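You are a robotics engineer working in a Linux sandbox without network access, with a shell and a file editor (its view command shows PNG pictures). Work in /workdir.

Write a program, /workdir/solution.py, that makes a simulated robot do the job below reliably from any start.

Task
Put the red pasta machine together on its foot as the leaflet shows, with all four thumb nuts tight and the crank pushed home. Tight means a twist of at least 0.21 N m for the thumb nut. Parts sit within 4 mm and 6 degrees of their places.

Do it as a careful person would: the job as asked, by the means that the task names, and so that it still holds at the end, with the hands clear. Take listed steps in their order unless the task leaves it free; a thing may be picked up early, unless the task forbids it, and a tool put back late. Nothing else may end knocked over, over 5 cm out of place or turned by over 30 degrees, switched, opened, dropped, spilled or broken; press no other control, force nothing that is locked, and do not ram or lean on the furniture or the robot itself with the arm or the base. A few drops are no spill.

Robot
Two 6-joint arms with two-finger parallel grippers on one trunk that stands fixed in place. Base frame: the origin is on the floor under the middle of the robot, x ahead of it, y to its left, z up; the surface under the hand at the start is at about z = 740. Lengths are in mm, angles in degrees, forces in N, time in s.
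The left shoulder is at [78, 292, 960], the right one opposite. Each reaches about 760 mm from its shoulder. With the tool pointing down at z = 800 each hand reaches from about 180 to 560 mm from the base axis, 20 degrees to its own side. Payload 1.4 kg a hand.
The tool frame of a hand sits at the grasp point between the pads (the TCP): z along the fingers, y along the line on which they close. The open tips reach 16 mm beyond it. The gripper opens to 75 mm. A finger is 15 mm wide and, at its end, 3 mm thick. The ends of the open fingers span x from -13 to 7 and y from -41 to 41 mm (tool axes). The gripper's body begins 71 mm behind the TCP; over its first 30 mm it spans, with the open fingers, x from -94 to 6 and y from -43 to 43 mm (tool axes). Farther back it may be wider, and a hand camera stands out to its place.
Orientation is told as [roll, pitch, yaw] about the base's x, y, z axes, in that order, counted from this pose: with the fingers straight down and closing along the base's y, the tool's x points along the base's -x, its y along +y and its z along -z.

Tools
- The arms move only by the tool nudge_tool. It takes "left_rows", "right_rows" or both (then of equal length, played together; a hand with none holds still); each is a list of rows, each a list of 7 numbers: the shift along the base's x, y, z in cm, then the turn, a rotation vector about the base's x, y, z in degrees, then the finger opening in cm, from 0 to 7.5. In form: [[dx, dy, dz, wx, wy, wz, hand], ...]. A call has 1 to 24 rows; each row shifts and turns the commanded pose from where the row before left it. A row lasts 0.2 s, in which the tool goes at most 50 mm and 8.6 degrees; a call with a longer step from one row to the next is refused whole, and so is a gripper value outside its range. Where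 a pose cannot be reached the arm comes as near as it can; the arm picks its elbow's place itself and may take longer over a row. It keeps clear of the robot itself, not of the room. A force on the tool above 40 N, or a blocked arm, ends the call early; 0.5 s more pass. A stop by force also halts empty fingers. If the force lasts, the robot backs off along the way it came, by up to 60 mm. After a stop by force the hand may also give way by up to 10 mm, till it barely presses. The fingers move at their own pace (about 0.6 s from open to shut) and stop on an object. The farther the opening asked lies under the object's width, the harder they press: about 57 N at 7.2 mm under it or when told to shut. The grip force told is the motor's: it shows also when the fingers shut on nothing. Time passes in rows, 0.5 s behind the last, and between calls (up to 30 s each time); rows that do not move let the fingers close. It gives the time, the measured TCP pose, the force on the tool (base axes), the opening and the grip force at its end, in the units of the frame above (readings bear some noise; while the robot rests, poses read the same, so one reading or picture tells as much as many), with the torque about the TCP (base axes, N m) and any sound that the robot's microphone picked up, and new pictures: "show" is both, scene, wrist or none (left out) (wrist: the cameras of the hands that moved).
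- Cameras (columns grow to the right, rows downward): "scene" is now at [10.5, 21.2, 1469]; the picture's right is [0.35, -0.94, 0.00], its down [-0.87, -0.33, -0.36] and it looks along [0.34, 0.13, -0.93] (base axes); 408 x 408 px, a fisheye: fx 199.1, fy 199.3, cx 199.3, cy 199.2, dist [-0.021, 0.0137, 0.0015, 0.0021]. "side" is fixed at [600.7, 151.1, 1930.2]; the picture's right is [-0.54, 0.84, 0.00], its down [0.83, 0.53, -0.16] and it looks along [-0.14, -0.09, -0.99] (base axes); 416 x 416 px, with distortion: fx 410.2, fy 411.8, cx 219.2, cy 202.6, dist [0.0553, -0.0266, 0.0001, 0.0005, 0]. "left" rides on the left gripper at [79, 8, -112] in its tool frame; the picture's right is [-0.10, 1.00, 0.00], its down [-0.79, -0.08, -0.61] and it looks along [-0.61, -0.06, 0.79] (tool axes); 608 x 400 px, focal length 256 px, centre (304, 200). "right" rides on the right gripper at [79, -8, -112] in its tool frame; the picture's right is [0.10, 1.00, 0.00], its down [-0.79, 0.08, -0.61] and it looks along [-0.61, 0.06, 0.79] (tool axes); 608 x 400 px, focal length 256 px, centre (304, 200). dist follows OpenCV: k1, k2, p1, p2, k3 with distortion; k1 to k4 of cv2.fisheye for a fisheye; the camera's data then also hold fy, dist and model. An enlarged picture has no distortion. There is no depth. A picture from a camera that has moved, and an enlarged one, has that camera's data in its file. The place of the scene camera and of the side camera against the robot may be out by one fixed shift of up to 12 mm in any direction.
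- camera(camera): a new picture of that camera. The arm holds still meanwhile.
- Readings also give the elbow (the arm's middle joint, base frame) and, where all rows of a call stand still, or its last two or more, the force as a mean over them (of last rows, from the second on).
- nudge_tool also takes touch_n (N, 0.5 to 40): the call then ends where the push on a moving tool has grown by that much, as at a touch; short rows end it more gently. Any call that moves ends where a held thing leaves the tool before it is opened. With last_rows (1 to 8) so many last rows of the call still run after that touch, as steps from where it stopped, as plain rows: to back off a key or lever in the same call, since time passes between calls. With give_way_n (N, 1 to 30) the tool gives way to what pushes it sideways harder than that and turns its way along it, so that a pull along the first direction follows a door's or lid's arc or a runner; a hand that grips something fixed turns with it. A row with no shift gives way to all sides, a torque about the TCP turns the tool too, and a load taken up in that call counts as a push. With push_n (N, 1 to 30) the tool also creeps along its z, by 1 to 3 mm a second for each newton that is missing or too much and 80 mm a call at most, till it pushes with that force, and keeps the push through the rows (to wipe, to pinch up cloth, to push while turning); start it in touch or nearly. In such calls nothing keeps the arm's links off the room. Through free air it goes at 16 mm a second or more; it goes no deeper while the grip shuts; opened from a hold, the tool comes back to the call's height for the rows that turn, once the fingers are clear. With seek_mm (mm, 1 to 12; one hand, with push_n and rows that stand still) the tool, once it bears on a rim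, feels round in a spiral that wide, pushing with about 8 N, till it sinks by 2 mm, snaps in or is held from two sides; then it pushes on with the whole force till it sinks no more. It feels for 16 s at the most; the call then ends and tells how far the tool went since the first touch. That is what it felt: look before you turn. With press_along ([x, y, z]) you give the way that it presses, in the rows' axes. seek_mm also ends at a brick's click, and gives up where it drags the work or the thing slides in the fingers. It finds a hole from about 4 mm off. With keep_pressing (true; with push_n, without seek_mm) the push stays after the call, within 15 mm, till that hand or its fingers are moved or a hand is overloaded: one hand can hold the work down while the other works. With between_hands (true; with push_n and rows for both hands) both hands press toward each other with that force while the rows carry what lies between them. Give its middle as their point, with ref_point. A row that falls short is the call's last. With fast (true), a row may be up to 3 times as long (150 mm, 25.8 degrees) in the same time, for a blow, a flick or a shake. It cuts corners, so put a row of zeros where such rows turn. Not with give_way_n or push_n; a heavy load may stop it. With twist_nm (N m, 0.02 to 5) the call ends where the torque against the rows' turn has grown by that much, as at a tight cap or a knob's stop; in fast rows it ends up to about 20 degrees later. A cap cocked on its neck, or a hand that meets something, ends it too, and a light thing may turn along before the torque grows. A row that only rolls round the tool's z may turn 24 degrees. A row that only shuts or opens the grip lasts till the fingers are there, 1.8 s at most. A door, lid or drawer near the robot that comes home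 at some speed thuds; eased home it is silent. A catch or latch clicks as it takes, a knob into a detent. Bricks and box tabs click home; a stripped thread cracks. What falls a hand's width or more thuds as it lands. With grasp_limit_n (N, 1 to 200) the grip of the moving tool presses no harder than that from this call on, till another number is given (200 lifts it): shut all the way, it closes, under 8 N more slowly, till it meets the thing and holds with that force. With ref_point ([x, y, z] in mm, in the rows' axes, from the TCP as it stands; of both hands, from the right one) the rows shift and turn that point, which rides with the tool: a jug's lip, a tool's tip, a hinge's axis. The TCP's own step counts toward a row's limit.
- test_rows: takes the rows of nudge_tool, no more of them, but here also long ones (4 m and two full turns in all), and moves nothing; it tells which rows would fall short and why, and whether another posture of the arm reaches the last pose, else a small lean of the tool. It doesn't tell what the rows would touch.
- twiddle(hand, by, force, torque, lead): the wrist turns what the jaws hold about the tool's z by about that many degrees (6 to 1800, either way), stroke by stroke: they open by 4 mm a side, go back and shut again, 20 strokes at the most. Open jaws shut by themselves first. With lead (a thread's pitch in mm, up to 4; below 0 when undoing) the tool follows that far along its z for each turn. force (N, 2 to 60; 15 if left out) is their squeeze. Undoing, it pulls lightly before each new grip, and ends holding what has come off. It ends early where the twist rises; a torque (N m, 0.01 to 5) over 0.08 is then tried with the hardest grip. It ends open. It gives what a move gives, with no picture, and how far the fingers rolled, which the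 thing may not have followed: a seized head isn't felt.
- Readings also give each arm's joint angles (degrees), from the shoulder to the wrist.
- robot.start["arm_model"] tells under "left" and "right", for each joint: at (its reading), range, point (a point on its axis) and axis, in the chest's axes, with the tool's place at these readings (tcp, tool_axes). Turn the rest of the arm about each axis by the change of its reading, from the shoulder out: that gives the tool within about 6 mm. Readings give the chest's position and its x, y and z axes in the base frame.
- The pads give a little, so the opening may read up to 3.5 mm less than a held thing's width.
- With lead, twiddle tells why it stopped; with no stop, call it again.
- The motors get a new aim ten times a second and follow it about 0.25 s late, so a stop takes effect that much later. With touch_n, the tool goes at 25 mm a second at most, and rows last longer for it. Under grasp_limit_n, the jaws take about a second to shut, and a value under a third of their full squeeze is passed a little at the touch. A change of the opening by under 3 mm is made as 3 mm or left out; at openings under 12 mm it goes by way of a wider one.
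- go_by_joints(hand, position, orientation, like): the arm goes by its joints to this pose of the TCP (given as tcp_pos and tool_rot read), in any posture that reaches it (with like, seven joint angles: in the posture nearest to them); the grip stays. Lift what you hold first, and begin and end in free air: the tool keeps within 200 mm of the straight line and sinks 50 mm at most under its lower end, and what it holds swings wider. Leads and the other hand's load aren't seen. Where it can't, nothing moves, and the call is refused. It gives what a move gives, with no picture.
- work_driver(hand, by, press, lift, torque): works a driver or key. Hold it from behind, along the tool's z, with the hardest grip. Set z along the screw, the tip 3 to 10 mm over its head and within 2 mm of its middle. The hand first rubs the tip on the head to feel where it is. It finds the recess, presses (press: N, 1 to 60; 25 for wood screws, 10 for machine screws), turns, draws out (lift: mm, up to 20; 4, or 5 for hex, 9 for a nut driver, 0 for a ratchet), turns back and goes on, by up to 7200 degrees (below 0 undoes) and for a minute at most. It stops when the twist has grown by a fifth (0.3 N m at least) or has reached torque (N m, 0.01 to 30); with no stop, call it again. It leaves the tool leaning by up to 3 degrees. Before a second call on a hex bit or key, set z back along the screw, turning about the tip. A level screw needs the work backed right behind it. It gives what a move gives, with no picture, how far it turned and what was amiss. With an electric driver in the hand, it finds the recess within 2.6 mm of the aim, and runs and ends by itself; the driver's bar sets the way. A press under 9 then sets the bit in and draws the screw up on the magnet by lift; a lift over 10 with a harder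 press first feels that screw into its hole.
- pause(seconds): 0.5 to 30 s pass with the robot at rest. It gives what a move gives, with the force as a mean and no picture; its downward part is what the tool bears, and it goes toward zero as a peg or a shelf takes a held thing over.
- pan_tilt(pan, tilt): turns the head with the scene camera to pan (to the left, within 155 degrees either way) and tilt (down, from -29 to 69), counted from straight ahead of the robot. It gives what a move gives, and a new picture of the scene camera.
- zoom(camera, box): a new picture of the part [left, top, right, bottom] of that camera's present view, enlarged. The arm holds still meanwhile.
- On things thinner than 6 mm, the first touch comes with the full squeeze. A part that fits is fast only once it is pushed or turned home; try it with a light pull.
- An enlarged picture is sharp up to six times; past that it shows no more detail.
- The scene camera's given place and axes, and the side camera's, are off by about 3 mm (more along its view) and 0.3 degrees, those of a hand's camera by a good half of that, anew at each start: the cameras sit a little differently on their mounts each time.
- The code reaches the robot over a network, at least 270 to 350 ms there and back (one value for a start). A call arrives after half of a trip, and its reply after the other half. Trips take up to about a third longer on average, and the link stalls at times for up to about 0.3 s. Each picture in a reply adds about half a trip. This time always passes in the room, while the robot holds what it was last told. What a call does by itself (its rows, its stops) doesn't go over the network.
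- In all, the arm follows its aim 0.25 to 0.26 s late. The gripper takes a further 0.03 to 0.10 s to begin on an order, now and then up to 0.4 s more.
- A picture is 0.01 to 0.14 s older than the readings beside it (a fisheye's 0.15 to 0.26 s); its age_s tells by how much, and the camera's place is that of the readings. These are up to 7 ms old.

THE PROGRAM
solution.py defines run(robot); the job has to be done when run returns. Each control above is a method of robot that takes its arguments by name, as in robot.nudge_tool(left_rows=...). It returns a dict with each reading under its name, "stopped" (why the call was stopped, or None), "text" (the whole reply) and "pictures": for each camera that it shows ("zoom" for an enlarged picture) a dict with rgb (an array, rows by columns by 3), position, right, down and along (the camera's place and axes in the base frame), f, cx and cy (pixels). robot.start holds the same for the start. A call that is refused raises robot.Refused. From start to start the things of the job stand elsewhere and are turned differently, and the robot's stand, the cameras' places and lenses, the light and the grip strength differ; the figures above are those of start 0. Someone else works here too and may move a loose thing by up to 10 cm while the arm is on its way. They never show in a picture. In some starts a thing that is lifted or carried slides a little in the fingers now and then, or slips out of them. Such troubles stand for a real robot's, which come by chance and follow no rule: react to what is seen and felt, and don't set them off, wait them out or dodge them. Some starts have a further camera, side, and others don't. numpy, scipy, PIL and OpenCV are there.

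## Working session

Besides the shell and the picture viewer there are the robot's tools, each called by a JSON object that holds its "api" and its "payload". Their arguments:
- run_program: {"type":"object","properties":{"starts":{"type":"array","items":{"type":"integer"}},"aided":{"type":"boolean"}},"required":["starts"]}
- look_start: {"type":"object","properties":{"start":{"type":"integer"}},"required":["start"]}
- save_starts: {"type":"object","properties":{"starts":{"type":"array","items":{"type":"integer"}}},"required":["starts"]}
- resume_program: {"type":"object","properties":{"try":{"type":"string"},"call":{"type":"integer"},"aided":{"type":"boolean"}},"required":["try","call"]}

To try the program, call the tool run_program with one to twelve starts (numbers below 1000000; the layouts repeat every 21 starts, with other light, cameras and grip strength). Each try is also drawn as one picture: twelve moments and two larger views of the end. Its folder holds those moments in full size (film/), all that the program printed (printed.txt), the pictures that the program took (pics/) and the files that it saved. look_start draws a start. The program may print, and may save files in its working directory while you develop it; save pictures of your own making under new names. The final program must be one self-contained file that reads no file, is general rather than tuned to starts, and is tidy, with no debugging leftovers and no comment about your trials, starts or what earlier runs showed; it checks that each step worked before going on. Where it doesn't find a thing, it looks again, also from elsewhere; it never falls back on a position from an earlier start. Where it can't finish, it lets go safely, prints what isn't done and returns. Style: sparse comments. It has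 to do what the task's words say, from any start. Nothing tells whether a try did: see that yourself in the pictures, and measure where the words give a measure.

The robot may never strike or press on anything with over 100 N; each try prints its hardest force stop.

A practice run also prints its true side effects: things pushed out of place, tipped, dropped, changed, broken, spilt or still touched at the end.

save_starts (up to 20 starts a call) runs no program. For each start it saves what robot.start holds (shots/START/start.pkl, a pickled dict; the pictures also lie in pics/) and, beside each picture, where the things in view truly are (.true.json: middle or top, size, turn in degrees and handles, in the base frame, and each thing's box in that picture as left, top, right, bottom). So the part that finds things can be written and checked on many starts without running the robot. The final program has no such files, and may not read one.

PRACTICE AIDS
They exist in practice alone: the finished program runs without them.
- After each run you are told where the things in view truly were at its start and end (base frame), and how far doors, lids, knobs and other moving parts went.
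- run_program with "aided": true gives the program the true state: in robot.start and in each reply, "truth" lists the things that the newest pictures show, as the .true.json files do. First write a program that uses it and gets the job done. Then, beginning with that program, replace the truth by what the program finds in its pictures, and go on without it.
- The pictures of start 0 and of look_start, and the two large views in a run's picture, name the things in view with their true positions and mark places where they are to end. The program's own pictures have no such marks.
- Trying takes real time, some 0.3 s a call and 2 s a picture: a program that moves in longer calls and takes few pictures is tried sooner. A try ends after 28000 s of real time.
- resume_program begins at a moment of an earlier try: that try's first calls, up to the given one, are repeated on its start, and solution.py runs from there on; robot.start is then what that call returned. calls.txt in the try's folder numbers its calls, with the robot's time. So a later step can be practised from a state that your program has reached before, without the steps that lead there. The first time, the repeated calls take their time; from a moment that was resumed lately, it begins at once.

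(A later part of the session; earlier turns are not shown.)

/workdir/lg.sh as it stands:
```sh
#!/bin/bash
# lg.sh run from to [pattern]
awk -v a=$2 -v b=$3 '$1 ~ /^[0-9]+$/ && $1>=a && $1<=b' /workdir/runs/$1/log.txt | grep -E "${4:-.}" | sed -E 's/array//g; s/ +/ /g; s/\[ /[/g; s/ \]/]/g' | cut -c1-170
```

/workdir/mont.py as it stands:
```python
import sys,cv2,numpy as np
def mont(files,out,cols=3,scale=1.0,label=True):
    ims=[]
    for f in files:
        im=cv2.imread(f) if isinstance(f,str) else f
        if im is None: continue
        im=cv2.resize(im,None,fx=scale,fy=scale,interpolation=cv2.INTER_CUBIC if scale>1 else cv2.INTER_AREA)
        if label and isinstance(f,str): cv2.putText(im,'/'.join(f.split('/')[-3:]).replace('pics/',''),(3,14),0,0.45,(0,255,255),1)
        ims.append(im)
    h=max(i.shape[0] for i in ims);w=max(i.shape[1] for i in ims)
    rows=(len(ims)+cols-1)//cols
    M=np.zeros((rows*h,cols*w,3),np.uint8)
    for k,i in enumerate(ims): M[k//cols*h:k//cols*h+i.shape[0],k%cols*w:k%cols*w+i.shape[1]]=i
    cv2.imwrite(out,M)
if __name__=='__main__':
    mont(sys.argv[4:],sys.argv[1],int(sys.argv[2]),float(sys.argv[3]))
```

```bash
cd /workdir && ./lg.sh 033_start77 385 660 | cut -c1-150 | head -190
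```

```text
 386 826 anchor [0.24 -0.42 0.77 -0.04 0.16 0.09] q 0.79 n 3736
 387 826 glance [-1.47 0.17 1.22 0.29 0.23 -0.] q 0.78 n 5674
 387 826 load [0.01 -0.03 0.6 -0.31 1.7 -0.02] q 0.84 n 1244
 387 826 aim [-2.59 -0.33 -1.17 -0.39 2.53 -0.25] miss 1.8
 388 829 pulse [0. -0.69 0. -0.5 0.27 -0.28] got [0.01 -0.45 0.04 -0.68 0.19 -0.07]
 388 829 aim [0.67 0.9 3.03 -0.03 1.5 -0.2] miss 0.7
 389 832 sink 0 at [-1.3 0.83 11.03 -0.02 0.52 -0.22] stop 14.0 [1.4 1.1 -2.1]
 390 835 sink 0 at [-0.9 0.46 0.71 0.09 0.3 -0.14] stop 2.4 [-1.3 -0.2 -1.4]
 391 835 anchor [0.18 -1.29 -0.12 -0.01 0.17 -0.08] q 0.79 n 3332
 392 835 glance [0.13 0.03 0.22 -0.05 0.09 -0.07] q 0.76 n 4933
 392 835 load [0.02 0.71 -0.39 -0.23 0.51 -0.1] q 0.83 n 1020
 392 835 ended at [-0.96 2.49 0.55 -0.16 0.76 -0.13] aside -1.321507699698257
 395 841 anchor [-0.29 2.16 0.45 0.61 0.16 0.33] q 0.80 n 4464
 396 841 glance [-0.13 0.03 -0.1 -0.03 -0.03 0.08] q 0.76 n 5534
 396 841 fix [-0.41 1.75 -0.03 -0.46 0.07 -0.14] q 0.81 n 1334
 396 841 CHECKPOINT 9
 396 841 == roller right from [383.06 -342.29 760.38] to [508.25 -103.83 856.1] cost 5.6 final 1 rough 0 gap 9 lean 1 48 slant [0. 0. 0.] pinch [0. 0.
 397 844 reset moved [-0.09 -0.01 0. 0.01 -0. -0.04]
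 399 853 travel right 31 rows; miss [0.05 -0.15 -0.06 0.04 0.09 -0.11] [0.52 -0.17 0.94] bias [-0.02 -0.43 -0.09 -0.2 0.13 0.06]
 400 853 spot [(([-7.21, -0.66, 0.48, -1.11, -0.21, -0.32]), 'agree 0.68 q 0.88 shown 0.93')]
 402 856 spot [(([-0.59, 0.63, 0.79, 0.81, 0.12, 0.18]), 'agree 0.61 q 0.86 shown 0.92')]
 402 856 at 14 miss in tool [0.31 -2.07 0.33 0.11 -0.78 0.34]
 403 858 at 0 miss in tool [0.37 -0.92 -0.51 0.17 -0.17 -0.02]
 404 859 width 24.1 of 25
 406 862 load [-0.78 -0.88 -2.18 -2.26 -0.73 -0.24] q 0.82 n 816
 406 862 goal [0. 0. 0. -55.62 0.19 171.19] lean 37
 408 874 travel right 44 rows; miss [-0.13 0.29 0.14 0.58 -0.29 0.23] [-2.37 -2.1 -4.41] bias [0.02 -0.32 -0.36 -0.24 0.14 -0.06]
 409 874 anchor [0.1 -0.75 2.88 0.22 0.51 -0.2] q 0.80 n 3116
 410 874 glance [0.65 -0.35 -3.33 0.6 0.54 0.22] q 0.79 n 3025
 410 874 load [-1.08 -0.47 1.29 -0.94 -0.11 -0.72] q 0.82 n 618
 412 878 anchor [0.43 -0.77 0.01 -0.03 0.58 -0.14] q 0.79 n 3693
 413 878 glance [1.22 0.05 -1.42 0.05 0.39 0.03] q 0.77 n 3097
 413 878 load [-0.26 0.05 0.64 -0.48 0.18 -0.08] q 0.84 n 781
 413 878 aim [-3.13 0.47 2.97 -0.58 0.97 -0.1] miss 2.8
 414 882 pulse [-0.49 0. 0. -0.83 -0.69 -0.3] got [-0.4 0.01 0.01 -0.8 -0.8 -0.22]
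 414 882 aim [0.01 1.11 3.11 0.32 0.76 0.07] miss 0.9
 415 884 sink 0 at [-2.36 3.29 9.28 -0.02 1.28 0.32] stop 14.0 [1.2 1. -3.2]
 416 887 sink 0 at [-0.95 3.34 4.83 0.8 0.28 0.08] stop 2.4 [-4.9 -1. 0.]
 417 893 sink 1 at [-0.94 3.32 4.68 0.86 0.19 -0.03] stop 1.3 [-1.9 0.9 1.]
 418 899 sink 2 at [-0.96 3.37 4.6 0.9 0.19 -0.11] stop 1.2 [-3.3 -0.8 0.6]
 419 899 anchor [0. -0.05 0.41 -0.51 0.16 -0.16] q 0.77 n 3232
 420 899 glance [-0.61 0.02 0.87 0.06 -0.2 -0.05] q 0.79 n 2785
 420 899 load [0.12 -0. -0.05 1.05 0.67 0.65] q 0.88 n 749
 420 899 ended at [-0.35 3.11 4.2 2.43 1.11 0.65] aside -1.7045724849171433
 423 905 anchor [-0.78 1.17 1.34 0.19 -0.31 0.12] q 0.78 n 4102
 424 905 glance [-0.33 -0.1 0.62 0.03 -0.26 -0.11] q 0.78 n 2957
 424 905 fix [0.5 -0.45 3.21 0.8 -0.08 -0.13] q 0.82 n 742
 424 905 CHECKPOINT 8
 424 905 == yoke left from [528.99 219.36 760.43] to [330. -75. 740.] cost 6.7 final 0 rough 0 gap 9 lean 0 0 slant [0. 0. 0.] pinch [0. 0. 24.5] [-0.
 424 905 cpu 1.7
 425 908 reset moved [-0.06 -0.02 -0.03 -0.02 -0.03 -0.01]
 426 913 travel right 15 rows; miss [-0. -0.59 0.04 -0.22 0.23 -0.34] [-0.19 -0.94 1.78] bias [0.02 -0.24 -0.24 -0.37 0.05 -0.03]
 427 918 travel left 17 rows; miss [-0.28 0.16 -0.3 -0.47 -0.19 -0.29] [3.52 0.89 -0.18] bias [-0.03 -0.3 -0.28 0.05 -0.01 -0.04]
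 428 918 spot [(([-5.88, 3.79, -1.28, 0.65, -0.08, -0.19]), 'agree 0.80 q 0.86 shown 1.00')]
 430 921 spot [(([-0.68, -1.19, -0.41, 0.04, -0.02, -0.07]), 'agree 0.82 q 0.86 shown 1.00')]
 430 921 at 14 miss in tool [1.34 -0.54 -0.69 -0.02 -0.28 -0.22]
 431 924 at 0 miss in tool [0.8 0.17 0.92 -0.09 -0.13 -0.12]
 432 925 width 21.5 of 22
 434 927 load [-0.12 0.13 0.17 -0.04 0.2 -0.03] q 0.86 n 1117
 436 935 travel left 22 rows; miss [-0.01 -0.1 0.74 -0.69 -0.4 0.17] [-1.53 0.29 -2.55] bias [-0.03 -0.31 -0.56 0.32 0.15 -0.08]
 437 935 load [-0.01 0.13 0.12 -0.02 0.04 -0.02] q 0.85 n 1117
 438 938 set down at [-2.15 -0.12 2.05 -0.22 0.33 0.11]
 441 942 spot [(([0.14, -0.15, 2.48, -0.24, -0.4 , -0.11]), 'agree 0.82 q 0.87 shown 1.00')]
 441 942 CHECKPOINT 8
 441 942 == yoke right from [327.18 -74.15 761.22] to [521.46 -190.88 850.] cost 4.5 final 1 rough 0 gap 9 lean 18 18 slant [0. 0. 0.] pinch [-0.93 0.
 442 949 travel left 20 rows; miss [0.12 -0.02 -0.34 0.17 0.22 -0.14] [0.1 0.36 1.62] bias [-0.06 -0.31 -0.39 0.29 0.1 -0.05]
 443 953 travel right 12 rows; miss [-0.12 -0.34 0.13 -0.75 -0.05 0.05] [2.74 1.61 1.81] bias [0.05 -0.16 -0.28 -0.18 0.06 -0.04]
 444 953 spot [(([4.33, 2.63, 0.48, 0.21, 0.19, 0.38]), 'agree 0.94 q 0.86 shown 1.00')]
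 446 956 spot [(([0.42, -0.19, -0.02, 0.33, -0.15, -0.16]), 'agree 0.93 q 0.86 shown 1.00')]
 446 956 at 14 miss in tool [-2.69 -0.1 -0.38 0.22 -0.21 -0.22]
 448 960 pulse [0. 0. 0. 0.37 0.28 0.] got [0.05 0.06 -0.03 0.56 0.42 -0.01]
 448 960 at 0 miss in tool [0.78 0.18 0.38 0.15 0.67 -0.02]
 449 962 width 21.4 of 22
 451 964 load [1.33 0.21 0.41 -0.51 0.24 0.27] q 0.83 n 1034
 451 964 goal [0. 0. 0. 0. 0. 0.] lean 18
 452 970 travel right 20 rows; miss [0.11 0.64 -0.24 0.49 0.06 0.07] [-1.5 0.43 -4.] bias [0.03 -0.37 -0.19 -0.24 0.03 -0.07]
 453 970 anchor [-0.68 -0.98 -0.31 -0.2 0.31 0.38] q 0.74 n 3016
 453 970 load [-0.15 -0.03 0.03 -0.06 0.02 -0.04] q 0.86 n 572
 455 973 anchor [-0.37 -0.46 1.62 0.47 2.03 -0.07] q 0.76 n 3125
 455 973 load [-0.28 -0.2 0.37 -0.2 0. -0.03] q 0.84 n 846
 455 973 aim [-0.42 1.85 5.13 -0.82 -2.02 0.22] miss 1.8
 456 975 pulse [-0.77 0. 0. 0. -1.26 0.] got [-0.81 0.01 -0.02 0.02 -1.18 0.]
 456 975 aim [0.08 -0.61 5.08 0.27 -1.7 -0.24] miss 1.0
 457 978 sink 0 at [-0.86 -0.99 40.04 0.16 -1.5 -0.26] stop 37.5 [-1.1 0.4 2.]
 458 984 sink 1 at [-3.44 0.08 28.1 -0.03 1.24 0.03] stop 36.5 [2. 0.9 -0.9]
 459 988 sink 0 at [-3.99 1.12 1.63 0.18 1.04 0.18] stop 0.1 [-2.2 0.4 1.1]
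 460 990 sink 0 at [-3.7 1.2 1.11 0.29 0.34 0.1] stop -2.5 [0.6 0.5 1.1]
 461 990 anchor [-0.83 0.67 -0.41 -0.06 1.61 0.46] q 0.72 n 3532
 461 990 load [-0.18 -0.18 0.03 -0.58 -0.15 -0.] q 0.85 n 664
 461 990 ended at [-1.53 0.09 1.81 -0.13 -0.01 -0.22] aside 0.0
 464 995 anchor [1.73 -0.43 -0.86 -0.01 1.37 0.17] q 0.77 n 3090
 465 995 glance [-3.04 2.11 6.31 0.13 0.96 0.09] q 0.75 n 2725
 465 995 fix [-1.82 0.51 0.23 -0.36 -1.88 0.38] q 0.81 n 1765
 465 995 CHECKPOINT 7
 465 995 == yoke left from [554.31 375.01 760.4] to [522.05 -16.88 850.] cost 7.5 final 1 rough 0 gap 9 lean 36 36 slant [0. 0. 0.] pinch [0. 0. 24.5]
 466 998 reset moved [0.01 0. -0. -0. -0. 0.01]
 467 1002 travel right 12 rows; miss [0.01 -0.11 -0.04 -0.04 -0.19 -0.38] [0.15 0.28 0.59] bias [0.02 -0.37 0.06 -0.24 0.08 0.02]
 468 1006 travel left 12 rows; miss [0. -0.5 0.25 0.39 0.33 0.03] [-1.85 0.47 1.95] bias [-0.06 -0.19 -0.45 0.19 0.01 -0.06]
 469 1006 spot [(([-4.26, 5.42, -1.49, 0.31, -0.34, -0.22]), 'agree 0.96 q 0.85 shown 0.85')]
 471 1009 spot [(([-0.52, -0.76, -0.17, 0.01, 0.07, 0.08]), 'agree 0.88 q 0.86 shown 0.95')]
 471 1009 at 14 miss in tool [-0.24 0.1 -0.49 0.26 0.23 -0.06]
 472 1011 at 0 miss in tool [1.6 0.91 0.19 0.15 0.14 -0.14]
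 473 1013 width 21.4 of 22
 475 1015 load [-0.78 0.18 0.31 0.26 -0.15 0.09] q 0.84 n 1198
 475 1015 goal [0. 0. 0. 0. 0. 180.] lean 36
 477 1023 travel left 23 rows; miss [0.02 -0.1 -1.17 0.8 0.03 0.01] [0.9 -0.88 6.66] bias [-0.07 -0.24 -0.12 -0.26 0.01 -0.07]
 478 1023 anchor [1.36 -0.31 0.86 -0.38 1.27 -0.3] q 0.70 n 2440
 478 1023 load [-0.24 0.17 0.17 -0.09 0.11 0.07] q 0.87 n 552
 480 1026 anchor [-2.43 0.04 0.57 0.04 3.86 -0.16] q 0.69 n 1811
 480 1026 load [-0.77 0.1 0.51 0.02 0.18 -0.11] q 0.87 n 920
 480 1026 aim [-2.95 1.72 1.95 0.43 -2.08 -0.38] miss 3.2
 481 1029 pulse [-0.6 0. 0. -0.71 -1.5 0.33] got [-0.4 0.01 -0.19 0.02 -1.05 0.27]
 481 1029 aim [-2.12 1.24 2.26 -0.56 -1.59 -0.26] miss 2.4
 482 1031 pulse [0. 0. 0. -0.61 0. -0.13] got [0.06 -0. 0. 0.01 0.02 -0.11]
 482 1031 aim [-2.43 0.97 2.26 -0.49 -1.59 -0.4] miss 2.5
 483 1033 pulse [0. 0. 0. -0.6 0.24 0.21] got [0.06 -0.01 -0.01 -1.32 0.11 0.11]
 484 1033 anchor [-0.6 -0.89 0.89 0.19 3.05 -0.05] q 0.70 n 1937
 484 1033 load [-0.53 0.17 0.39 -0.18 -0.02 -0.03] q 0.86 n 845
 484 1033 aim [1.67 -2.81 5.11 -1.36 -2.73 -0.44] miss 2.7
 485 1036 pulse [0. 0. 0. 0.61 0.31 0.] got [-0.07 0.01 0.01 0.39 0.41 -0.02]
 485 1036 aim [1.43 0.08 4.54 -0.83 -2.61 -0.19] miss 1.5
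 486 1037 pulse [0. 0. 0. 0.24 -0.26 0.21] got [-0.03 -0.02 -0.02 0.6 -0.54 0.51]
 486 1037 aim [-1.34 -0.06 3.56 -1.16 -1.84 -0.01] miss 1.6
 487 1039 pulse [0. 0. 0. -0.34 0.17 -0.29] got [0.05 0.04 -0.1 -0.13 0.02 -0.2]
 488 1039 anchor [0.31 -0.38 0.78 0.44 2.57 -0.03] q 0.70 n 1799
 488 1039 load [-0.39 0.26 0.27 0.07 -0.05 0.05] q 0.87 n 861
 488 1039 aim [-1.36 -1.1 3.91 -1.01 -2.2 -0.17] miss 1.8
 489 1042 pulse [0. 0. 0. -0.18 0.46 0.] got [-0.06 -0.02 0.03 -0.55 0.31 0.01]
 489 1042 aim [1.35 -1.19 4.94 -1.16 -2.76 0.05] miss 1.7
 490 1044 pulse [0. 0. 0. 0.35 0. 0.] got [0.03 0. 0.18 -0. -0.03 0.]
 490 1044 aim [0.55 -0.97 3.82 -1.07 -2.59 0.01] miss 1.4
 491 1046 sink 0 at [3.18 -1.76 43.08 -1.45 -3.19 0.12] stop 37.5 [3.2 -2.7 2.8]
 492 1052 sink 1 at [8.63 -4.3 43.88 -1. -1.77 0.18] stop 39.6 [2.8 -2.7 1.5]
 493 1058 sink 2 at [-1.07 1.44 44.72 -0.12 -0.06 -0.06] stop 40.4 [-0.7 0.2 -0.8]
 494 1058 anchor [-1.15 -1.49 0.79 0.15 3.23 -0.21] q 0.70 n 1791
 494 1058 load [-0.37 0.23 0.29 0.08 -0.16 0.06] q 0.87 n 860
 494 1058 ended at [-1.6 1.87 45.04 0.33 -1.19 0.2] aside 0.0
 496 1061 anchor [0.63 -0.35 0.57 0.27 2.58 -0.07] q 0.69 n 1908
 496 1061 load [-0.11 0.07 0.25 0. -0.06 -0.] q 0.88 n 821
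 496 1061 aim [1.83 -1.36 4.47 0. -0.32 0.04] miss 1.4
 497 1064 pulse [0. 0. 0. 0.38 0. 0.] got [-0.04 -0.02 -0.01 0.08 0. -0.01]
 497 1064 aim [1.83 -0.87 4.59 0.04 -0.28 0.07] miss 1.2
 498 1066 pulse [0. 0. 0. 0.32 -0.13 0.] got [0.02 0. 0.01 0.03 -0.02 0.02]
 498 1066 aim [1.51 -1.04 4.46 0.03 -0.23 0.05] miss 1.1
 499 1067 pulse [0. 0. 0. 0.28 0. 0.] got [0.05 0.01 -0.07 0.06 0.05 0.02]
 500 1067 anchor [0.55 -1.18 1.06 0.23 0.69 0.05] q 0.66 n 1924
 500 1067 load [-0.09 -0.01 0.12 -0.01 -0.01 -0.03] q 0.88 n 822
 500 1067 aim [3.18 -1.23 4.54 0.31 1.17 -0.15] miss 2.4
 501 1070 pulse [0. 0. 0. 0.62 -0.15 0.41] got [-0.03 -0.01 0.01 0.08 -0. 0.37]
 501 1070 aim [3.04 -1.11 4.44 0.13 1.26 0.18] miss 2.3
 502 1072 pulse [0. 0. 0. 0.53 -0.25 0.] got [-0.02 -0.04 0.07 0.08 -0.02 0.01]
 502 1072 aim [2.61 -0.68 4.32 0.17 1.37 0.19] miss 2.0
 503 1074 pulse [0. 0. 0. 0.4 -0.27 0.] got [-0.04 0.02 -0.17 0.24 -0.12 -0.04]
 504 1074 anchor [-0.43 -0. 0.09 0.73 2.74 -0.3] q 0.70 n 2023
 504 1074 load [-0.16 0.17 0.25 0.08 -0.04 0.06] q 0.88 n 825
 504 1074 aim [-0.52 -0.15 4.35 -0.2 -0.51 0.53] miss 0.8
 505 1078 sink 0 at [1.73 -0.53 45.22 -0.6 -0.91 0.59] stop 37.5 [1.3 -1. 1.6]
 506 1084 sink 1 at [3.7 -1.59 44.85 -0.61 -0.9 0.42] stop 41.7 [-3. 2. -2.]
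 507 1089 sink 2 at [4.52 3.64 44.79 0.42 -0.94 0.78] stop 41.4 [2.7 -1.3 0.6]
 508 1089 anchor [-2.3 -3.37 0.59 0.46 2.57 -0.49] q 0.68 n 1954
 508 1089 load [-0.11 0.13 0.19 -0.11 -0.07 0.] q 0.87 n 817
 508 1089 ended at [6.06 6.07 45.46 0.48 -1.3 1.14] aside 0.0
 510 1092 anchor [0.53 0.23 1.29 0.54 2.29 0.08] q 0.71 n 1898
 510 1092 load [-0.06 0.12 0.17 0.04 -0.02 0.02] q 0.87 n 819
 510 1092 aim [1.28 0.63 4.23 0.29 -0.65 0.2] miss 1.2
 511 1095 pulse [0. 0. 0. 0. -0.4 0.] got [0. -0.03 0.06 -0.05 0.01 0.05]
 511 1095 aim [1.29 0.59 4.24 0.25 -0.66 0.24] miss 1.2
 512 1097 pulse [0. 0. 0. 0. -0.44 -0.18] got [-0.13 -0.04 0.05 -0.06 -0.14 -0.21]
 512 1097 aim [1.85 1.35 4.3 0.23 -0.6 0.13] miss 1.9
 513 1099 pulse [0. 0. 0. 0. -0.65 0.] got [0. -0.02 0.01 -0.17 -0.36 0.02]
 514 1099 anchor [1.05 0.38 0.68 0.61 2.06 0.15] q 0.71 n 1908
 514 1099 load [-0.12 0.1 0.16 0.02 -0.01 -0.02] q 0.86 n 826
 514 1099 aim [0.79 -1.14 4.42 -0.14 -0.62 -0.23] miss 0.8
 515 1103 sink 0 at [2.29 -1.38 44.32 -0.85 -1.11 -0.19] stop 37.5 [-3.8 2.5 -2.]
 516 1109 sink 1 at [7.23 -3.01 44.01 -0.61 -1.26 0.03] stop 40.8 [-2.7 2.3 -0.7]
 517 1115 sink 2 at [0.55 0.65 45.01 -0.24 -0.29 -0.02] stop 40.5 [-0.8 0. -0.7]
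 518 1115 anchor [-0.22 -0.37 0.68 0.21 2.36 -0.03] q 0.72 n 1848
 518 1115 load [-0.16 0.16 0.23 -0.01 -0.08 0.05] q 0.87 n 844
 518 1115 ended at [0.07 -0.05 45.61 0.13 -0.92 0.07] aside 0.0
 520 1117 anchor [-0.52 -0.93 0.84 0.35 2.15 -0.1] q 0.73 n 1890
 520 1117 load [-0.02 0.06 0.15 -0.14 -0.03 -0.05] q 0.87 n 831
 520 1117 aim [2.63 -0.95 4.45 -0.33 -0.59 0.28] miss 2.0
 521 1120 pulse [0. 0. 0. 0.51 -0.28 0.] got [0. 0.01 -0.07 0.04 -0.08 -0.04]
 521 1120 aim [2.51 -1.2 4.61 -0.37 -0.55 0.2] miss 2.0
 522 1122 pulse [0. 0. 0. 0.51 -0.2 0.] got [-0.06 -0.02 0.09 -0.09 -0.06 -0.03]
 522 1122 aim [2.83 -0.88 4.38 -0.41 -0.52 0.21] miss 2.2
 523 1124 pulse [0. 0. 0. 0.54 -0.32 0.] got [0. -0.06 0.11 -0.02 -0. 0.]
 524 1124 anchor [-0.08 -0.37 0.63 0.5 1.8 -0.07] q 0.72 n 1895
 524 1124 load [-0.04 0.1 0.16 0.13 -0. 0.02] q 0.87 n 835
 524 1124 aim [2.61 -0.95 4.4 -0.31 -0.56 0.24] miss 2.0
```

```bash
cd /workdir && ls runs/033_start77/n | sed -n '1,2000p' | grep -E '^0(47[0-9]|48[0-9]|49[0-9]|50[0-9]|62[0-9])' | grep jpg | tr '\n' ' '; ./lg.sh 033_start77 555 660 'TROUBLE|==|ended|spot|found|forgot|others|fix|sink|set down' | cut -c1-220 | head -70; sed -n 1,140p src/d_arm.py
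```

```text
0471_spot.jpg 0475_load.jpg 0478_anchor.jpg 0478_load.jpg 0480_anchor.jpg 0480_load.jpg 0484_anchor.jpg 0484_load.jpg 0488_anchor.jpg 0488_load.jpg 0494_anchor.jpg 0494_load.jpg 0496_anchor.jpg 0496_load.jpg 0500_anchor.jpg 0500_load.jpg 0504_anchor.jpg 0504_load.jpg 0508_anchor.jpg 0508_load.jpg 0627_review.jpg 0629_spot.jpg  555 1196 sink 1 at [5.58 -3.76 44.6 -1.11 -0.96 0.31] stop 42.2 [-1.2 0.4 -0.6]
 556 1202 sink 2 at [-1.3 1.38 45.68 -0.03 -0.11 0.07] stop 41.1 [-0.3 -0.1 -0.8]
 557 1202 ended at [-0.23 2.34 45.34 0.49 -1.08 0.25] aside -0.0
 557 1202 TROUBLE the yoke does not go in
 563 1219 set down at [6.45 -1.57 -10.91 -0.88 -1.06 0.1]
 566 1222 spot [(([-1.44, 1.07, -5.5 , -0.62, -1.38, 0.04]), 'agree 0.94 q 0.84 shown 0.94')]
 566 1222 == yoke left from [436.72 249.86 758.34] to [522.05 -16.88 850.] cost 7.9 final 1 rough 0 gap 9 lean 29 27 slant [0. 0. 0.] pinch [30. 0. 24.5] [-0. -1. -0.]
 569 1226 spot [(([-2.12, 3.29, 1.87, 0.62, 0.15, -0.1]), 'agree 0.93 q 0.86 shown 1.00')]
 571 1230 spot [(([1.86, -0.85, -3.44, -0.03, 0.05, -0.11]), 'agree 0.92 q 0.86 shown 1.00')]
 593 1270 sink 0 at [0.62 -0.03 43.2 -2.17 -3.65 -0.15] stop 37.5 [-1.8 1.3 -1.2]
 593 1270 TROUBLE out of reach
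 599 1285 set down at [4.82 -0.34 -5.55 -0.53 -0.64 -0.13]
 602 1289 spot [(([-0.75, 1.94, -2.65, 0.38, -1.58, -0.31]), 'agree 0.95 q 0.87 shown 1.00')]
 602 1289 == yoke left from [484.14 226.38 759.32] to [522.05 -16.88 850.] cost 10.9 final 1 rough 0 gap 9 lean 38 36 slant [0. 0. 0.] pinch [0. 0. 24.5] [-0. -1. -0.]
 605 1293 spot [(([1.5 , -3.84, -2.21, -1.25, 0.18, 0.11]), 'agree 0.95 q 0.86 shown 0.90')]
 607 1296 spot [(([0.67, -0.53, -3.32, 0.1 , -0.23, 0.05]), 'agree 0.92 q 0.86 shown 1.00')]
 613 1308 TROUBLE stopped in row 5 (left hand): the held thing left the tool; the commanded pose is now the measured one
 627 1322 forgot nut [669.13 -359.83 748.49] 0.18029552870222276 0.4653373335383575
 627 1322 forgot nut [775.86 -423.5 748.49] 0.03362981622869318 0.48475970231869486
 627 1322 found [('yoke', ([498.8 , 136.42, 760.51]), ([0., 0., 1.])), ('nut', ([676.71, -363.28, 748.5]), ([0., -0., 1.])), ('nut', ([788.68, -430.25, 748.5]), ([0., -0.
 627 1322 == yoke left from [498.8 136.42 760.51] to [522.05 -16.88 850.] cost 6.8 final 1 rough 0 gap 9 lean 36 36 slant [0. 0. 0.] pinch [0. 0. 24.5] [0. 1. 0.]
 629 1332 others [(867, -40, np.False_, ([-0.05, -0.01, 1.])), (464, -55, np.False_, ([0.01, 0.06, 1.])), (1984, 61, np.True_, ([0.01, 1. , 0.03])), (1009, 3, np.True_, (
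 629 1332 spot [(([27.66, 16.12, 11.06, 86.12, 19.73, 0.79]), 'agree 0.91 q 0.69 shown 1.00')]
 629 1332 TROUBLE the yoke is not as it seemed
 639 1339 forgot yoke [530.45 133.25 750.83] -0.13243813814375602 0.19319909000088395
 639 1339 found [('yoke', ([498.72, 136.37, 760.5]), ([0., 0., 1.]))] missing []
 639 1339 == yoke left from [498.72 136.37 760.5] to [522.05 -16.88 850.] cost 6.8 final 1 rough 0 gap 9 lean 36 36 slant [0. 0. 0.] pinch [0. 0. 24.5] [0. 1. 0.]
 641 1350 others [(931, -35, np.False_, ([-0.04, 0.01, 1.])), (475, -39, np.False_, ([0.01, 0.07, 1.])), (2062, 69, np.True_, ([0.02, 1. , 0.03])), (1142, 2, np.True_, ([
 641 1350 spot [(([26.51, 14.6 , 10.97, 86.2 , 19.18, 1.03]), 'agree 0.92 q 0.71 shown 1.00')]
 641 1350 TROUBLE the yoke is not as it seemed
 651 1356 forgot yoke [529.05 131.67 750.71] -0.17530446416059417 0.2259100117471877
 651 1356 found [('yoke', ([498.63, 136.35, 760.51]), ([0., 0., 1.]))] missing []
 651 1356 == yoke left from [498.63 136.35 760.51] to [522.05 -16.88 850.] cost 6.8 final 1 rough 0 gap 9 lean 36 36 slant [0. 0. 0.] pinch [0. 0. 24.5] [0. 1. 0.]
 653 1366 others [(858, -43, np.False_, ([-0.04, -0.04, 1.])), (440, -57, np.False_, ([-0. , 0.03, 1.])), (2638, 143, np.True_, ([0.04, 1. , 0.02])), (963, -12, np.False_
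 653 1366 spot [(([25.67, 15.69, 10.65, 86.9 , 18.81, 1.89]), 'agree 0.93 q 0.88 shown 1.00')]
 653 1366 TROUBLE the yoke is not as it seemed


# ---------------------------------------------------------------- kinematics

SIDES = {'left': 1, 'right': -1}
DOWN = np.diag([-1.0, 1.0, -1.0])
TOOL = pose(DOWN, (-44, 0, -166.3))
JOINT_LOW = np.array([-148.0, -88, 22, -87, 3, -118])
JOINT_HIGH = np.array([173.0, 118, 174, 87, 177, 118])
ROW_UNITS = np.array([10.0, 10, 10, 1, 1, 1])
STIFFNESS = np.radians([80.0, 80, 80, 10, 10, 10])
LINK_WEIGHTS = [(1, (0, 0, 132), 13.7), (2, (122, 0, 55), 9.8), (3, (0, 0, -40), 4.4), (4, (0, 0, 0), 3.9),
                (6, (-30, 0, -110), 6.9)]


def hinge(axis, degrees, at):
    a = np.radians(degrees)
    i, j = (axis + 1) % 3, (axis + 2) % 3
    m = np.tile(pose(EYE, at), np.shape(a) + (1, 1))
    m[..., i, i] = m[..., j, j] = np.cos(a)
    m[..., j, i], m[..., i, j] = np.sin(a), -np.sin(a)
    return m


def chain(side, q):
    """The frames of the six links and of the tool, for one posture or an array of them."""
    q = np.moveaxis(np.asarray(q, float), -1, 0)
    steps = [hinge(2, -side * q[0], (60, 300 * side, 960)), hinge(1, q[1], (20, 0, 0)), hinge(1, q[2] - 90, (0, 0, 264)),
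             hinge(1, q[3] - 90, (245, 0, 60)), hinge(0, side * (q[4] - 90), (0, 0, -74)),
             hinge(2, side * q[5], (0, 0, 0)), TOOL]
    return list(itertools.accumulate(steps, np.matmul))


def solve(side, tool):
    """Joint angles for one tool pose or an array of them; nan out of reach."""
    flange = tool @ inv(TOOL)
    x, y, z = np.moveaxis(flange[..., :3, 3] - (60, 300 * side, 960), -1, 0)
    heading = np.degrees(np.arctan2(y, x))
    m = hinge(2, -heading, (0, 0, 0)) @ flange
    pitch = np.arctan2(m[..., 0, 2], m[..., 2, 2])
    roll, yaw = np.arcsin(np.clip(-m[..., 1, 2], -1, 1)), np.arctan2(m[..., 1, 0], m[..., 1, 1])
    out, up = np.hypot(x, y) - 20 + 74 * np.sin(pitch), z + 74 * np.cos(pitch)
    upper, fore = 264, np.hypot(245, 60)
    with np.errstate(invalid='ignore'):
        bend = np.arccos((out ** 2 + up ** 2 - upper ** 2 - fore ** 2) / (2 * upper * fore))
    shoulder = np.arctan2(out, up) - np.arctan2(fore * np.sin(bend), upper + fore * np.cos(bend))
    elbow = bend + np.arctan2(60, 245)
    return np.stack([-side * heading, *np.degrees([shoulder, elbow, pitch + np.pi - shoulder - elbow]),
                     90 + side * np.degrees(roll), side * np.degrees(yaw)], -1)


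def jacobian(side, q, point):
    """The twist of a point that rides with the tool, per degree of each joint."""
    links = chain(side, q)
    axes = np.array([m[:3, k] * s for m, k, s in zip(links, (2, 1, 1, 1, 0, 2), (-side, 1, 1, 1, side, side))])
    return np.c_[np.radians(np.cross(axes, point - np.array([m[:3, 3] for m in links[:6]]))), axes].T


def refined(side, q, sigma, tool):
    """Joint angles from a guess that is good to sigma, and a reading of the tool's pose."""
    scale = 1 / np.repeat((0.08, 0.04), 3)
    slope, miss = jacobian(side, q, tool[:3, 3]) * scale[:, None], offset(tool, chain(side, q)[6]) * scale
    return q + np.linalg.solve(slope.T @ slope + np.eye(6) / sigma ** 2, slope.T @ miss)


def torques(side, q, point, wrench):
    return np.degrees(jacobian(side, q, point)[:3].T @ wrench[:3]) / 1000 + jacobian(side, q, point)[3:].T @ wrench[3:]


def slack(q):
    """How many degrees the nearest joint has left; negative out of reach."""
    return np.nan_to_num(np.minimum(q - JOINT_LOW, JOINT_HIGH - q).min(-1), nan=-99)


def paced(path):
    """Waypoints along a path of postures, as far apart as the joints go briskly in a row, and closer at its ends."""
    gone = np.cumsum(np.abs(np.diff(path, axis=0, prepend=path[:1]) / (8, 9, 14, 16, 20, 22)).max(1))
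    count = int(gone[-1]) + 1
    return np.array([np.interp(np.r_[np.arange(count) + 0.5, count] / count * gone[-1], gone, joint) for joint in path.T]).T


def picture_place(picture):
    u, _, v = np.linalg.svd(np.array([picture['right'], picture['down'], picture['along']], float).T)
    return pose(u @ v, picture['position'])


# ---------------------------------------------------------------- an arm

class Trouble(Exception):
    """A step did not work out."""


class Slipped(Trouble):
    """A part has left the hand."""


class Arm:
    """Moves one arm against its friction and keeps track of how far its readings are from the truth."""

    # The error holds: joint offsets, shift of the base, twist of the camera, passing joint errors (play and flex).
    ERROR_SIGMAS = np.r_[1.5, 2.5, 2.5, 2.5, 1.5, 1.5, 8, 8, 5, 2, 2, 2, 0.25, 0.25, 0.25, [0.15] * 6]
    LEAST_STEP = np.array([0.06, 0.15, 0.35, 0.1, 0.06, 0.08])
    STEP_NOISE = np.array([0.08, 0.2, 0.45, 0.14, 0.08, 0.1])

    def __init__(self, robot, name):
        self.robot, self.name, self.side = robot, name, SIDES[name]
        self.error, self.error_cov = np.zeros(21), np.diag(self.ERROR_SIGMAS ** 2)
        self.command = self.read_tool(robot.start)
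        self.lens = View(robot.start['pictures'][name], picture_place(robot.start['pictures'][name]))
        self.mount = inv(self.command) @ self.lens.place
        self.q = solve(self.side, self.command)
        self.width = self.opening = min(75.0, robot.start[name + '_gripper_width'])
        self.bias, self.extra_band = np.array([0, -0.2, -0.15, -0.1, 0, 0]), np.zeros(6)
        self.pulse_leads = {way: np.zeros(6) for way in BOTH}
        self.held = self.in_hand = self.last_seen = self.as_taken = None
        self.weight, self.force, self.torque, self.calls = 0.0, np.zeros(3), np.zeros(3), 0
        self.parked, self.adrift = False, True

    def read_tool(self, reply):
        turn = Rotation.from_euler('xyz', reply[self.name + '_tool_rot'], degrees=True).as_matrix()
        return pose(turn @ DOWN, reply[self.name + '_tcp_pos'])

    def links(self, q=None, error=None):
        q, error = self.q if q is None else q, self.error if error is None else error
        shift = pose(EYE, error[6:9])
        return [shift @ m for m in chain(self.side, q + error[:6] + error[15:])]

    def tool(self, q=None):
        return self.links(q)[6]

    def camera(self, q=None, error=None):
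        error = self.error if error is None else error
        return self.links(q, error)[6] @ nudged(self.mount, error[9:15])

    def joints(self, tool):
        return solve(self.side, pose(EYE, -self.error[6:9]) @ tool) - self.error[:6] - self.error[15:]

    def jacobian(self, point, q=None):
        q = self.q if q is None else q
        return jacobian(self.side, q + self.error[:6], point - self.error[6:9])
```

```bash
cd /workdir && python mont.py v/a.png 2 1.0 runs/033_start77/n/0496_anchor.jpg runs/033_start77/n/0508_anchor.jpg runs/033_start77/n/0478_anchor.jpg runs/033_start77/n/0455_anchor.jpg
```

```text
(no output)
```

View /workdir/v/a.png

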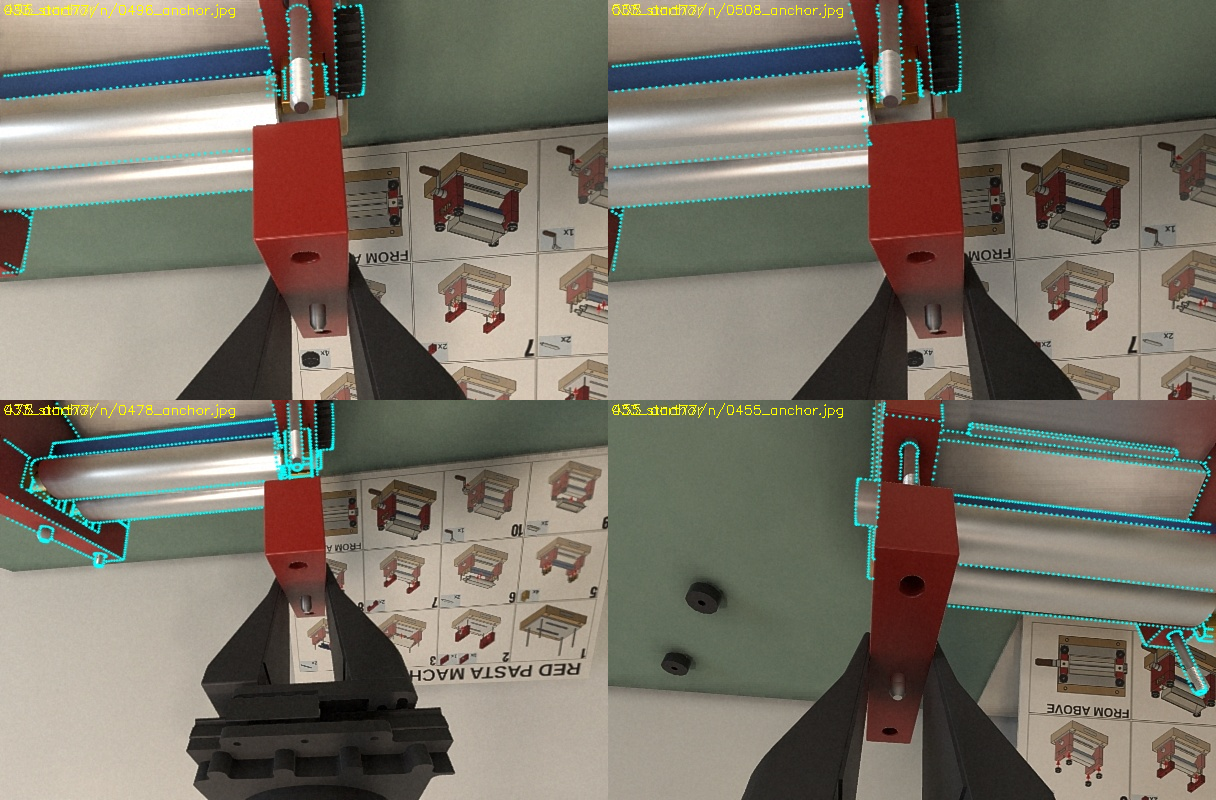

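```bash
cd /workdir && sed -n 275,422p src/g_plan.py; cat lib.py | head -70
```

```text
    def strain(self, arm, tools, away, elbow=30, least=2.5):
        """Postures for tool poses, and how awkward they are there and a way off; inf out of reach."""
        q, off = arm.joints(tools), arm.joints(raised(tools, away))
        spare = np.minimum(slack(q), slack(off) + 1)
        with np.errstate(invalid='ignore'):
            cost = ((14 - spare).clip(0) / 3 + (50 - q[..., 2]).clip(0) / 10 + (np.abs(q[..., 4] - 90) / 50) ** 4
                    + (np.degrees(np.arccos(-tools[..., 2, 2].clip(-1, 1))) / 36) ** 2)
            return q, np.where((spare > least) & (np.abs(q[..., 4] - 90) < 76) & (q[..., 2] > elbow), cost, np.inf)

    def unseen(self, thing, point, tools):
        """For each tool pose, whether something hides a point of a part from the hand's camera."""
        return depth_along(self.bench.bodies([thing]), point, unit(carried(tools, LENS[None])[:, 0] - point)) < 150

    def picks(self, arm, thing, place, grasps, among):
        """The cost of each of these grasps on a part at a place, and how far the fingers may stand off it."""
        tools, widths = place @ grasps.tools[among], grasps.spans[among]
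        q, cost = self.strain(arm, tools, HOVER * way_out(tools))
        gaps, i = np.zeros(len(among)), np.flatnonzero(np.isfinite(cost))
        if len(i):
            room = self.arm_clearance(arm, q[i], [widths[i], widths[i] + 6], [thing], 6)
            cost[i] += np.where(room > 0.5, 5 / room.clip(0.5), np.inf)
            i = i[room > 0.5]
            gaps[i] = 3
        if len(i):
            tips = finger_centres(tools[i], np.minimum(widths[i] + 18, 75))
            wide = self.clearance(tips, np.tile(FINGER_BALLS[:, 3], 2), [thing], 3, False) > 2.5
            wide &= tips[..., 2].min(1) > TABLE_Z + 0.5
            gaps[i[wide]], cost[i[~wide]] = 9, cost[i[~wide]] + 2
            cost[i] += 5 * self.unseen(thing, apply(place, thing.shape.middle), raised(tools[i], 20 * UP))
            cost[i] += ((40 - q[i, 2]).clip(0) / 6) ** 2
        if len(i) and grasps.tools is not grasps.grips:
            swung = carried(tools[i] @ np.linalg.inv(grasps.grips[among[i]]), thing.shape.at[::len(thing.shape.at) // 40])
            cost[i] += 6 * (self.clearance(swung, 0, [thing], 3, False) < 2)
        return cost + grasps.costs[among], gaps

    def drops(self, arm, thing, grips, widths, costs, targets, limit=np.inf, leeway=0.0, enough=1):
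        """The cost of each pair of a grip and a target; room for the hand is checked till enough cheap ones are found."""
        places, away = np.array([t.place for t in targets]), np.array([t.way * t.entry for t in targets])
        tools = places[None] @ grips[:, None]
        q, cost = self.strain(arm, tools, away, 46 - 8 * leeway, 5.5 - 1.5 * leeway)
        postures = [q]
        if targets[0].final:
            cost = cost + (6 * (tools[..., 2, :3] @ GAZE + 0.5).clip(0)) ** 2
        if targets[0].turned:
            cost = cost + stroke_costs(q[..., 5], np.isfinite(cost))
        if targets[0].onward is not None:
            q, more = self.strain(arm, raised(tools, np.array([t.onward for t in targets])), HOVER * UP, 35, 4 - leeway)
            postures, cost = postures + [q], cost + more / 4
        cost = (cost + costs[:, None] + [t.cost for t in targets]).ravel()
        order, total = np.argsort(cost)[:8000], np.full(len(cost), np.inf)
        for start in range(0, len(order), 200):
            i = order[start:start + 200]
            i = i[cost[i] + 0.8 < min(limit, np.sort(total)[:enough][-1])]
            if not len(i):
                break
            width = widths[i // len(targets)]
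            room = leeway + np.min([self.arm_clearance(arm, q.reshape(-1, 6)[i], [width, width + 5], [thing], 6) for q in postures], 0)
            total[i] = cost[i] + np.where(room > 0.3, 5 / room.clip(0.3), np.inf)
        return np.where(total < limit, total, np.inf).reshape(len(grips), -1)

    def best_target(self, arm, targets, leeway=2.0):
        """The best of the targets for the part in a hand, if it can reach any."""
        if not targets:
            return None
        costs = self.drops(arm, arm.held, inv(arm.in_hand)[None], np.array([arm.width + 2]), np.zeros(1), targets, leeway=leeway)
        return targets[np.argmin(costs)] if np.isfinite(costs).any() else None

    def pickable(self, thing, grasps, place):
        """Per arm, the grasps that it can take on a part at a place: indices, costs and finger gaps."""
        among, options = np.flatnonzero((place @ grasps.tools)[:, 2, 2] < -0.1), {}
        for arm in self.arms:
            cost, gaps = self.picks(arm, thing, place, grasps, among)
            cost += thing.shunned(arm, grasps.tools[among])
            i = np.argsort(cost)[:np.isfinite(cost).sum()]
            if len(i):
                options[arm] = among[i], cost[i], gaps[i]
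        return options

    def hardship(self, thing, place):
        """How hard a part at a place will be to pinch once the machine stands."""
        self.bench.fixtures['machine'] = Thing('machine', self.bench.foot.place)
        options = self.pickable(thing, self.grasps(thing.kind), place)
        del self.bench.fixtures['machine']
        return min((costs[0] for _, costs, _ in options.values()), default=np.inf)

    def best_move(self, thing, grasps, options, targets, most=2000):
        best = None
        for arm, (among, costs, gaps) in options.items():
            i = np.flatnonzero(~(grasps.rough[among] & targets[0].final))[:most]
            if len(i):
                total = self.drops(arm, thing, grasps.grips[among[i]], grasps.widths[among[i]], costs[i], targets,
                                   best.cost if best else np.inf)
                g, t = np.unravel_index(np.argmin(total), total.shape)
                if np.isfinite(total[g, t]):
                    best = Move(arm, grasps, among[i[g]], gaps[i[g]], targets[t], total[g, t])
        return best

    def spots(self, thing, rests, count=140):
        """Free places on the table's near part to set a part down at."""
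        shape, yaws = thing.shape, range(0, 360, 30)
        turned = np.array([self.bench.rested(shape, rz(a) @ r, np.zeros(3)) for r in rests for a in yaws])
        grid = np.mgrid[280:500:25, -500:501:25, :1].reshape(3, -1).T
        places = np.concatenate([raised(turned, at) for at in grid[self.bench.on_table(grid, 35)]])
        points = carried(places, shape.at[::len(shape.at) // 40])
        room = np.where(self.bench.on_table(points, 15).all(1), self.clearance(points, 0, [thing], 45, False), 0)
        room[(self.bench.floor(points) > TABLE_Z).any(1)] = 0
        room = np.minimum(room, self.bench.foot.shape.distance(apply(inv(self.bench.foot.place), points)).min(1) / 1.6)
        places, room = places[room > 14], room[room > 14]
        chosen = np.argsort(-room - 35 * RANDOM.random(len(room)))
        return [Target(places[i], 60 / room[i]) for i in chosen[:count * 4]]

    def finishing_costs(self, thing, goals, spots):
        """What it would cost to take a part from each spot to its goal, going by reach alone at the spot."""
        grasps, places = self.grasps(thing.kind), np.array([s.place for s in spots])
        best = np.full(len(spots), np.inf)
        for arm in self.arms:
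            among = np.flatnonzero(~grasps.rough)
            costs = self.drops(arm, thing, grasps.tools[among], grasps.widths[among], grasps.costs[among], goals, 30, 0, 1000).min(1)
            i = np.argsort(costs)[:min(np.isfinite(costs).sum(), 150)]
            if len(i):
                tools = places[:, None] @ grasps.tools[among[i]]
                low = carried(tools.reshape(-1, 4, 4), LOWEST)[..., 2].min(1).reshape(tools.shape[:2]) < TABLE_Z + 0.7
                best = np.minimum(best, (self.strain(arm, tools, HOVER * UP)[1] + costs[i] + np.where(low, np.inf, 0)).min(1))
        return best

    def waystations(self, thing, goals):
        """Spots to set a part down at, each with what it would still cost from there."""
        nearest = nearest_rest(thing)
        spots = self.spots(thing, [RESTS[thing.kind][0]] + [nearest] * (nearest is not RESTS[thing.kind][0]))
        left = self.finishing_costs(thing, goals, spots) if spots else np.array([])
        good = np.array([s.place for s, cost in zip(spots, left) if np.isfinite(cost)])
        for spot, cost in zip(spots, left):
            if np.isinf(cost):
                apart = (3 - np.einsum('nij,ij->n', good[:, :3, :3], spot.place[:3, :3])
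                         + norm(good[:, :3, 3] - spot.place[:3, 3], axis=1) / 150).min() if len(good) else 0
                cost = 25 + 3 * apart
            spot.cost += cost
        return spots

    def stroke(self, nut):
        """The arm and the tool poses of the longest stroke that turns a nut clockwise on its stud."""
        best = (0, None, None)
        for arm, tilt in itertools.product(self.arms, range(-54, 55, 9)):
            turns = [rz(a) @ ry(tilt) @ DOWN for a in range(0, -720, -6)]
            tools = np.array([pose(turn, apply(nut.place, (0, 0, 12)) - turn @ PINCH) for turn in turns])
            q, cost = self.strain(arm, tools, -10 * UP, 40, 8)
            free = np.isfinite(cost)
            if free.any():
import glob,pickle,sys,time,os
exec(''.join(open(f).read() for f in sorted(glob.glob('/workdir/src/*.py'))))
np.set_printoptions(precision=2,suppress=True,linewidth=200)
from truth import truth
from mont import mont
def load(p):
    d=pickle.load(open(p+'.pkl','rb'));d['rgb']=cv2.imread(p+'.png')[:,:,::-1].copy();return d
NAMES={'dial side frame':'dial frame','crank side frame':'crank frame','dough chute':'chute','steel roller':'roller','brass bearing':'bearing','thumb nut':'nut'}
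def true_things(s):
    out=[]
    for t in truth(s):
        k=NAMES.get(t['name'],t['name']);R=rz(t['yaw']+(270 if k=='crank frame' else 90))
        if k=='crank':R=R@ry(-90)
        m=SHAPES[k].middle.copy()
        if 'frame' in k:m[1]=6
        th=Thing(k,pose(R,np.array(t['centre'])-R@m));th.tilt=t['tilt'];out.append(th)
    return out
def draw(v,bodies,screens=(),k=1,im=None,col=(255,255,0)):
    if im is None: im=cv2.resize(v.rgb[:,:,::-1],None,fx=k,fy=k,interpolation=cv2.INTER_CUBIC)
    for p in v.edges(bodies,screens)[1]: cv2.circle(im,tuple(((p+.5)*k*8-4).astype(int)),5,col,-1,cv2.LINE_AA,3)
    return im
class FakeRobot:
    def __init__(s,n): s.start=pickle.load(open(f'/workdir/shots/{n}/start.pkl','rb'))
KNOWN={}
def world(s):
    T,F,table,walls=pickle.load(open(f'/workdir/sv/{s}.world','rb'));b=Bench();b.things=[Thing(k,p) for k,p in T];b.fixtures={k:Thing(k,p) for k,p in F.items()};b.table,b.walls=table,walls
    r=FakeRobot(s);P=Planner(b,[Arm(r,h) for h in SIDES]);P.known=KNOWN;return b,P
def lean(T): return round(angle(T[:3,2],-UP))
def named():
    d = {('shape', k): v for k, v in SHAPES.items()}; d.update({('finger', k): v for k, v in FINGERS.items()}); d['rail', 0] = RAIL
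    d.update({('class', k): v for k, v in globals().items() if isinstance(v, type)}); return d
def restore(path, robot=None):
    d = named(); d['robot', 0] = robot; d['none', 0] = None; d['dict', 0] = {}
    class U(pickle.Unpickler):
        def persistent_load(s, k): return d[k]
    return U(open(path, 'rb')).load()
def zoomfile(run,n):
    calls=[l.split() for l in open(f'{run}/calls.txt')];zs=[int(c[0]) for c in calls if c[-1]=='zoom'];fs=sorted(glob.glob(f'{run}/pics/*_zoom.png'),key=lambda f:int(os.path.basename(f).split('_')[0]))
    return fs[zs.index(n)-(len(zs)-len(fs))]
def noted(path):
    d=restore(path);run=os.path.dirname(os.path.dirname(path));n=int(os.path.basename(path)[:4])
    d['view']=View(dict(rgb=cv2.imread(zoomfile(run,n))[:,:,::-1].copy(),f=d['f'],cx=d['centre'][0]+.5,cy=d['centre'][1]+.5),d['place']);return d
def log(*a): print(*a)
def topdown(b,k=0.55,marks=()):
    im=np.full((int(680*k),int(1300*k),3),40,np.uint8)
    px=lambda p: np.int32(np.c_[(650-p[:,1])*k,(880-p[:,0])*k])
    pl,h=b.table; cv2.fillConvexPoly(im,px(apply(pl,[(h[0],h[1],0),(h[0],-h[1],0),(-h[0],-h[1],0),(-h[0],h[1],0)])),(80,110,80))
    col={RED:(40,40,200),BRASS:(30,190,230),BLUE:(255,90,30),BLACK:(0,0,0),WOOD:(90,140,190),PALE:(210,210,210),MIRROR:(210,210,210)}
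    for sh,pl in b.bodies():
        for p in sorted(sh.pieces,key=lambda p:apply(pl,p.corners)[:,2].max()): cv2.fillConvexPoly(im,cv2.convexHull(px(apply(pl,p.corners))),col[p.material])
    for s in (1,-1): cv2.circle(im,tuple(px(np.array([[60,300*s]]))[0].tolist()),int(680*k),(150,150,0),1)
    for m in marks: cv2.circle(im,tuple(px(np.array([m]))[0].tolist()),14,(255,0,255),1)
    return im
def moves(run):
    out=[];f=open(f'/workdir/runs/{run}/moves.pk','rb')
    while True:
        try: out.append(pickle.load(f))
        except EOFError: return out
def scatter(x,y,c,title,xr,yr,cr=(40,120),w=250,h=230):
    im=np.full((h,w,3),255,np.uint8);px=lambda a,b:(int((a-xr[0])/(xr[1]-xr[0])*w),int(h-(b-yr[0])/(yr[1]-yr[0])*h))
    for k in range(-9,10):
        col=(120,120,120) if k==0 else (225,225,225)
        cv2.line(im,px(k,yr[0]),px(k,yr[1]),col);cv2.line(im,px(xr[0],k),px(xr[1],k),col)
    for a,b,v in zip(x,y,c): cv2.circle(im,px(a,b),2,cv2.applyColorMap(np.uint8([[np.clip((v-cr[0])/(cr[1]-cr[0]),0,1)*255]]),cv2.COLORMAP_JET)[0,0].tolist(),-1)
    cv2.putText(im,title,(3,12),0,0.42,(0,0,0));cv2.rectangle(im,(0,0),(w-1,h-1),(0,0,0));return im
```

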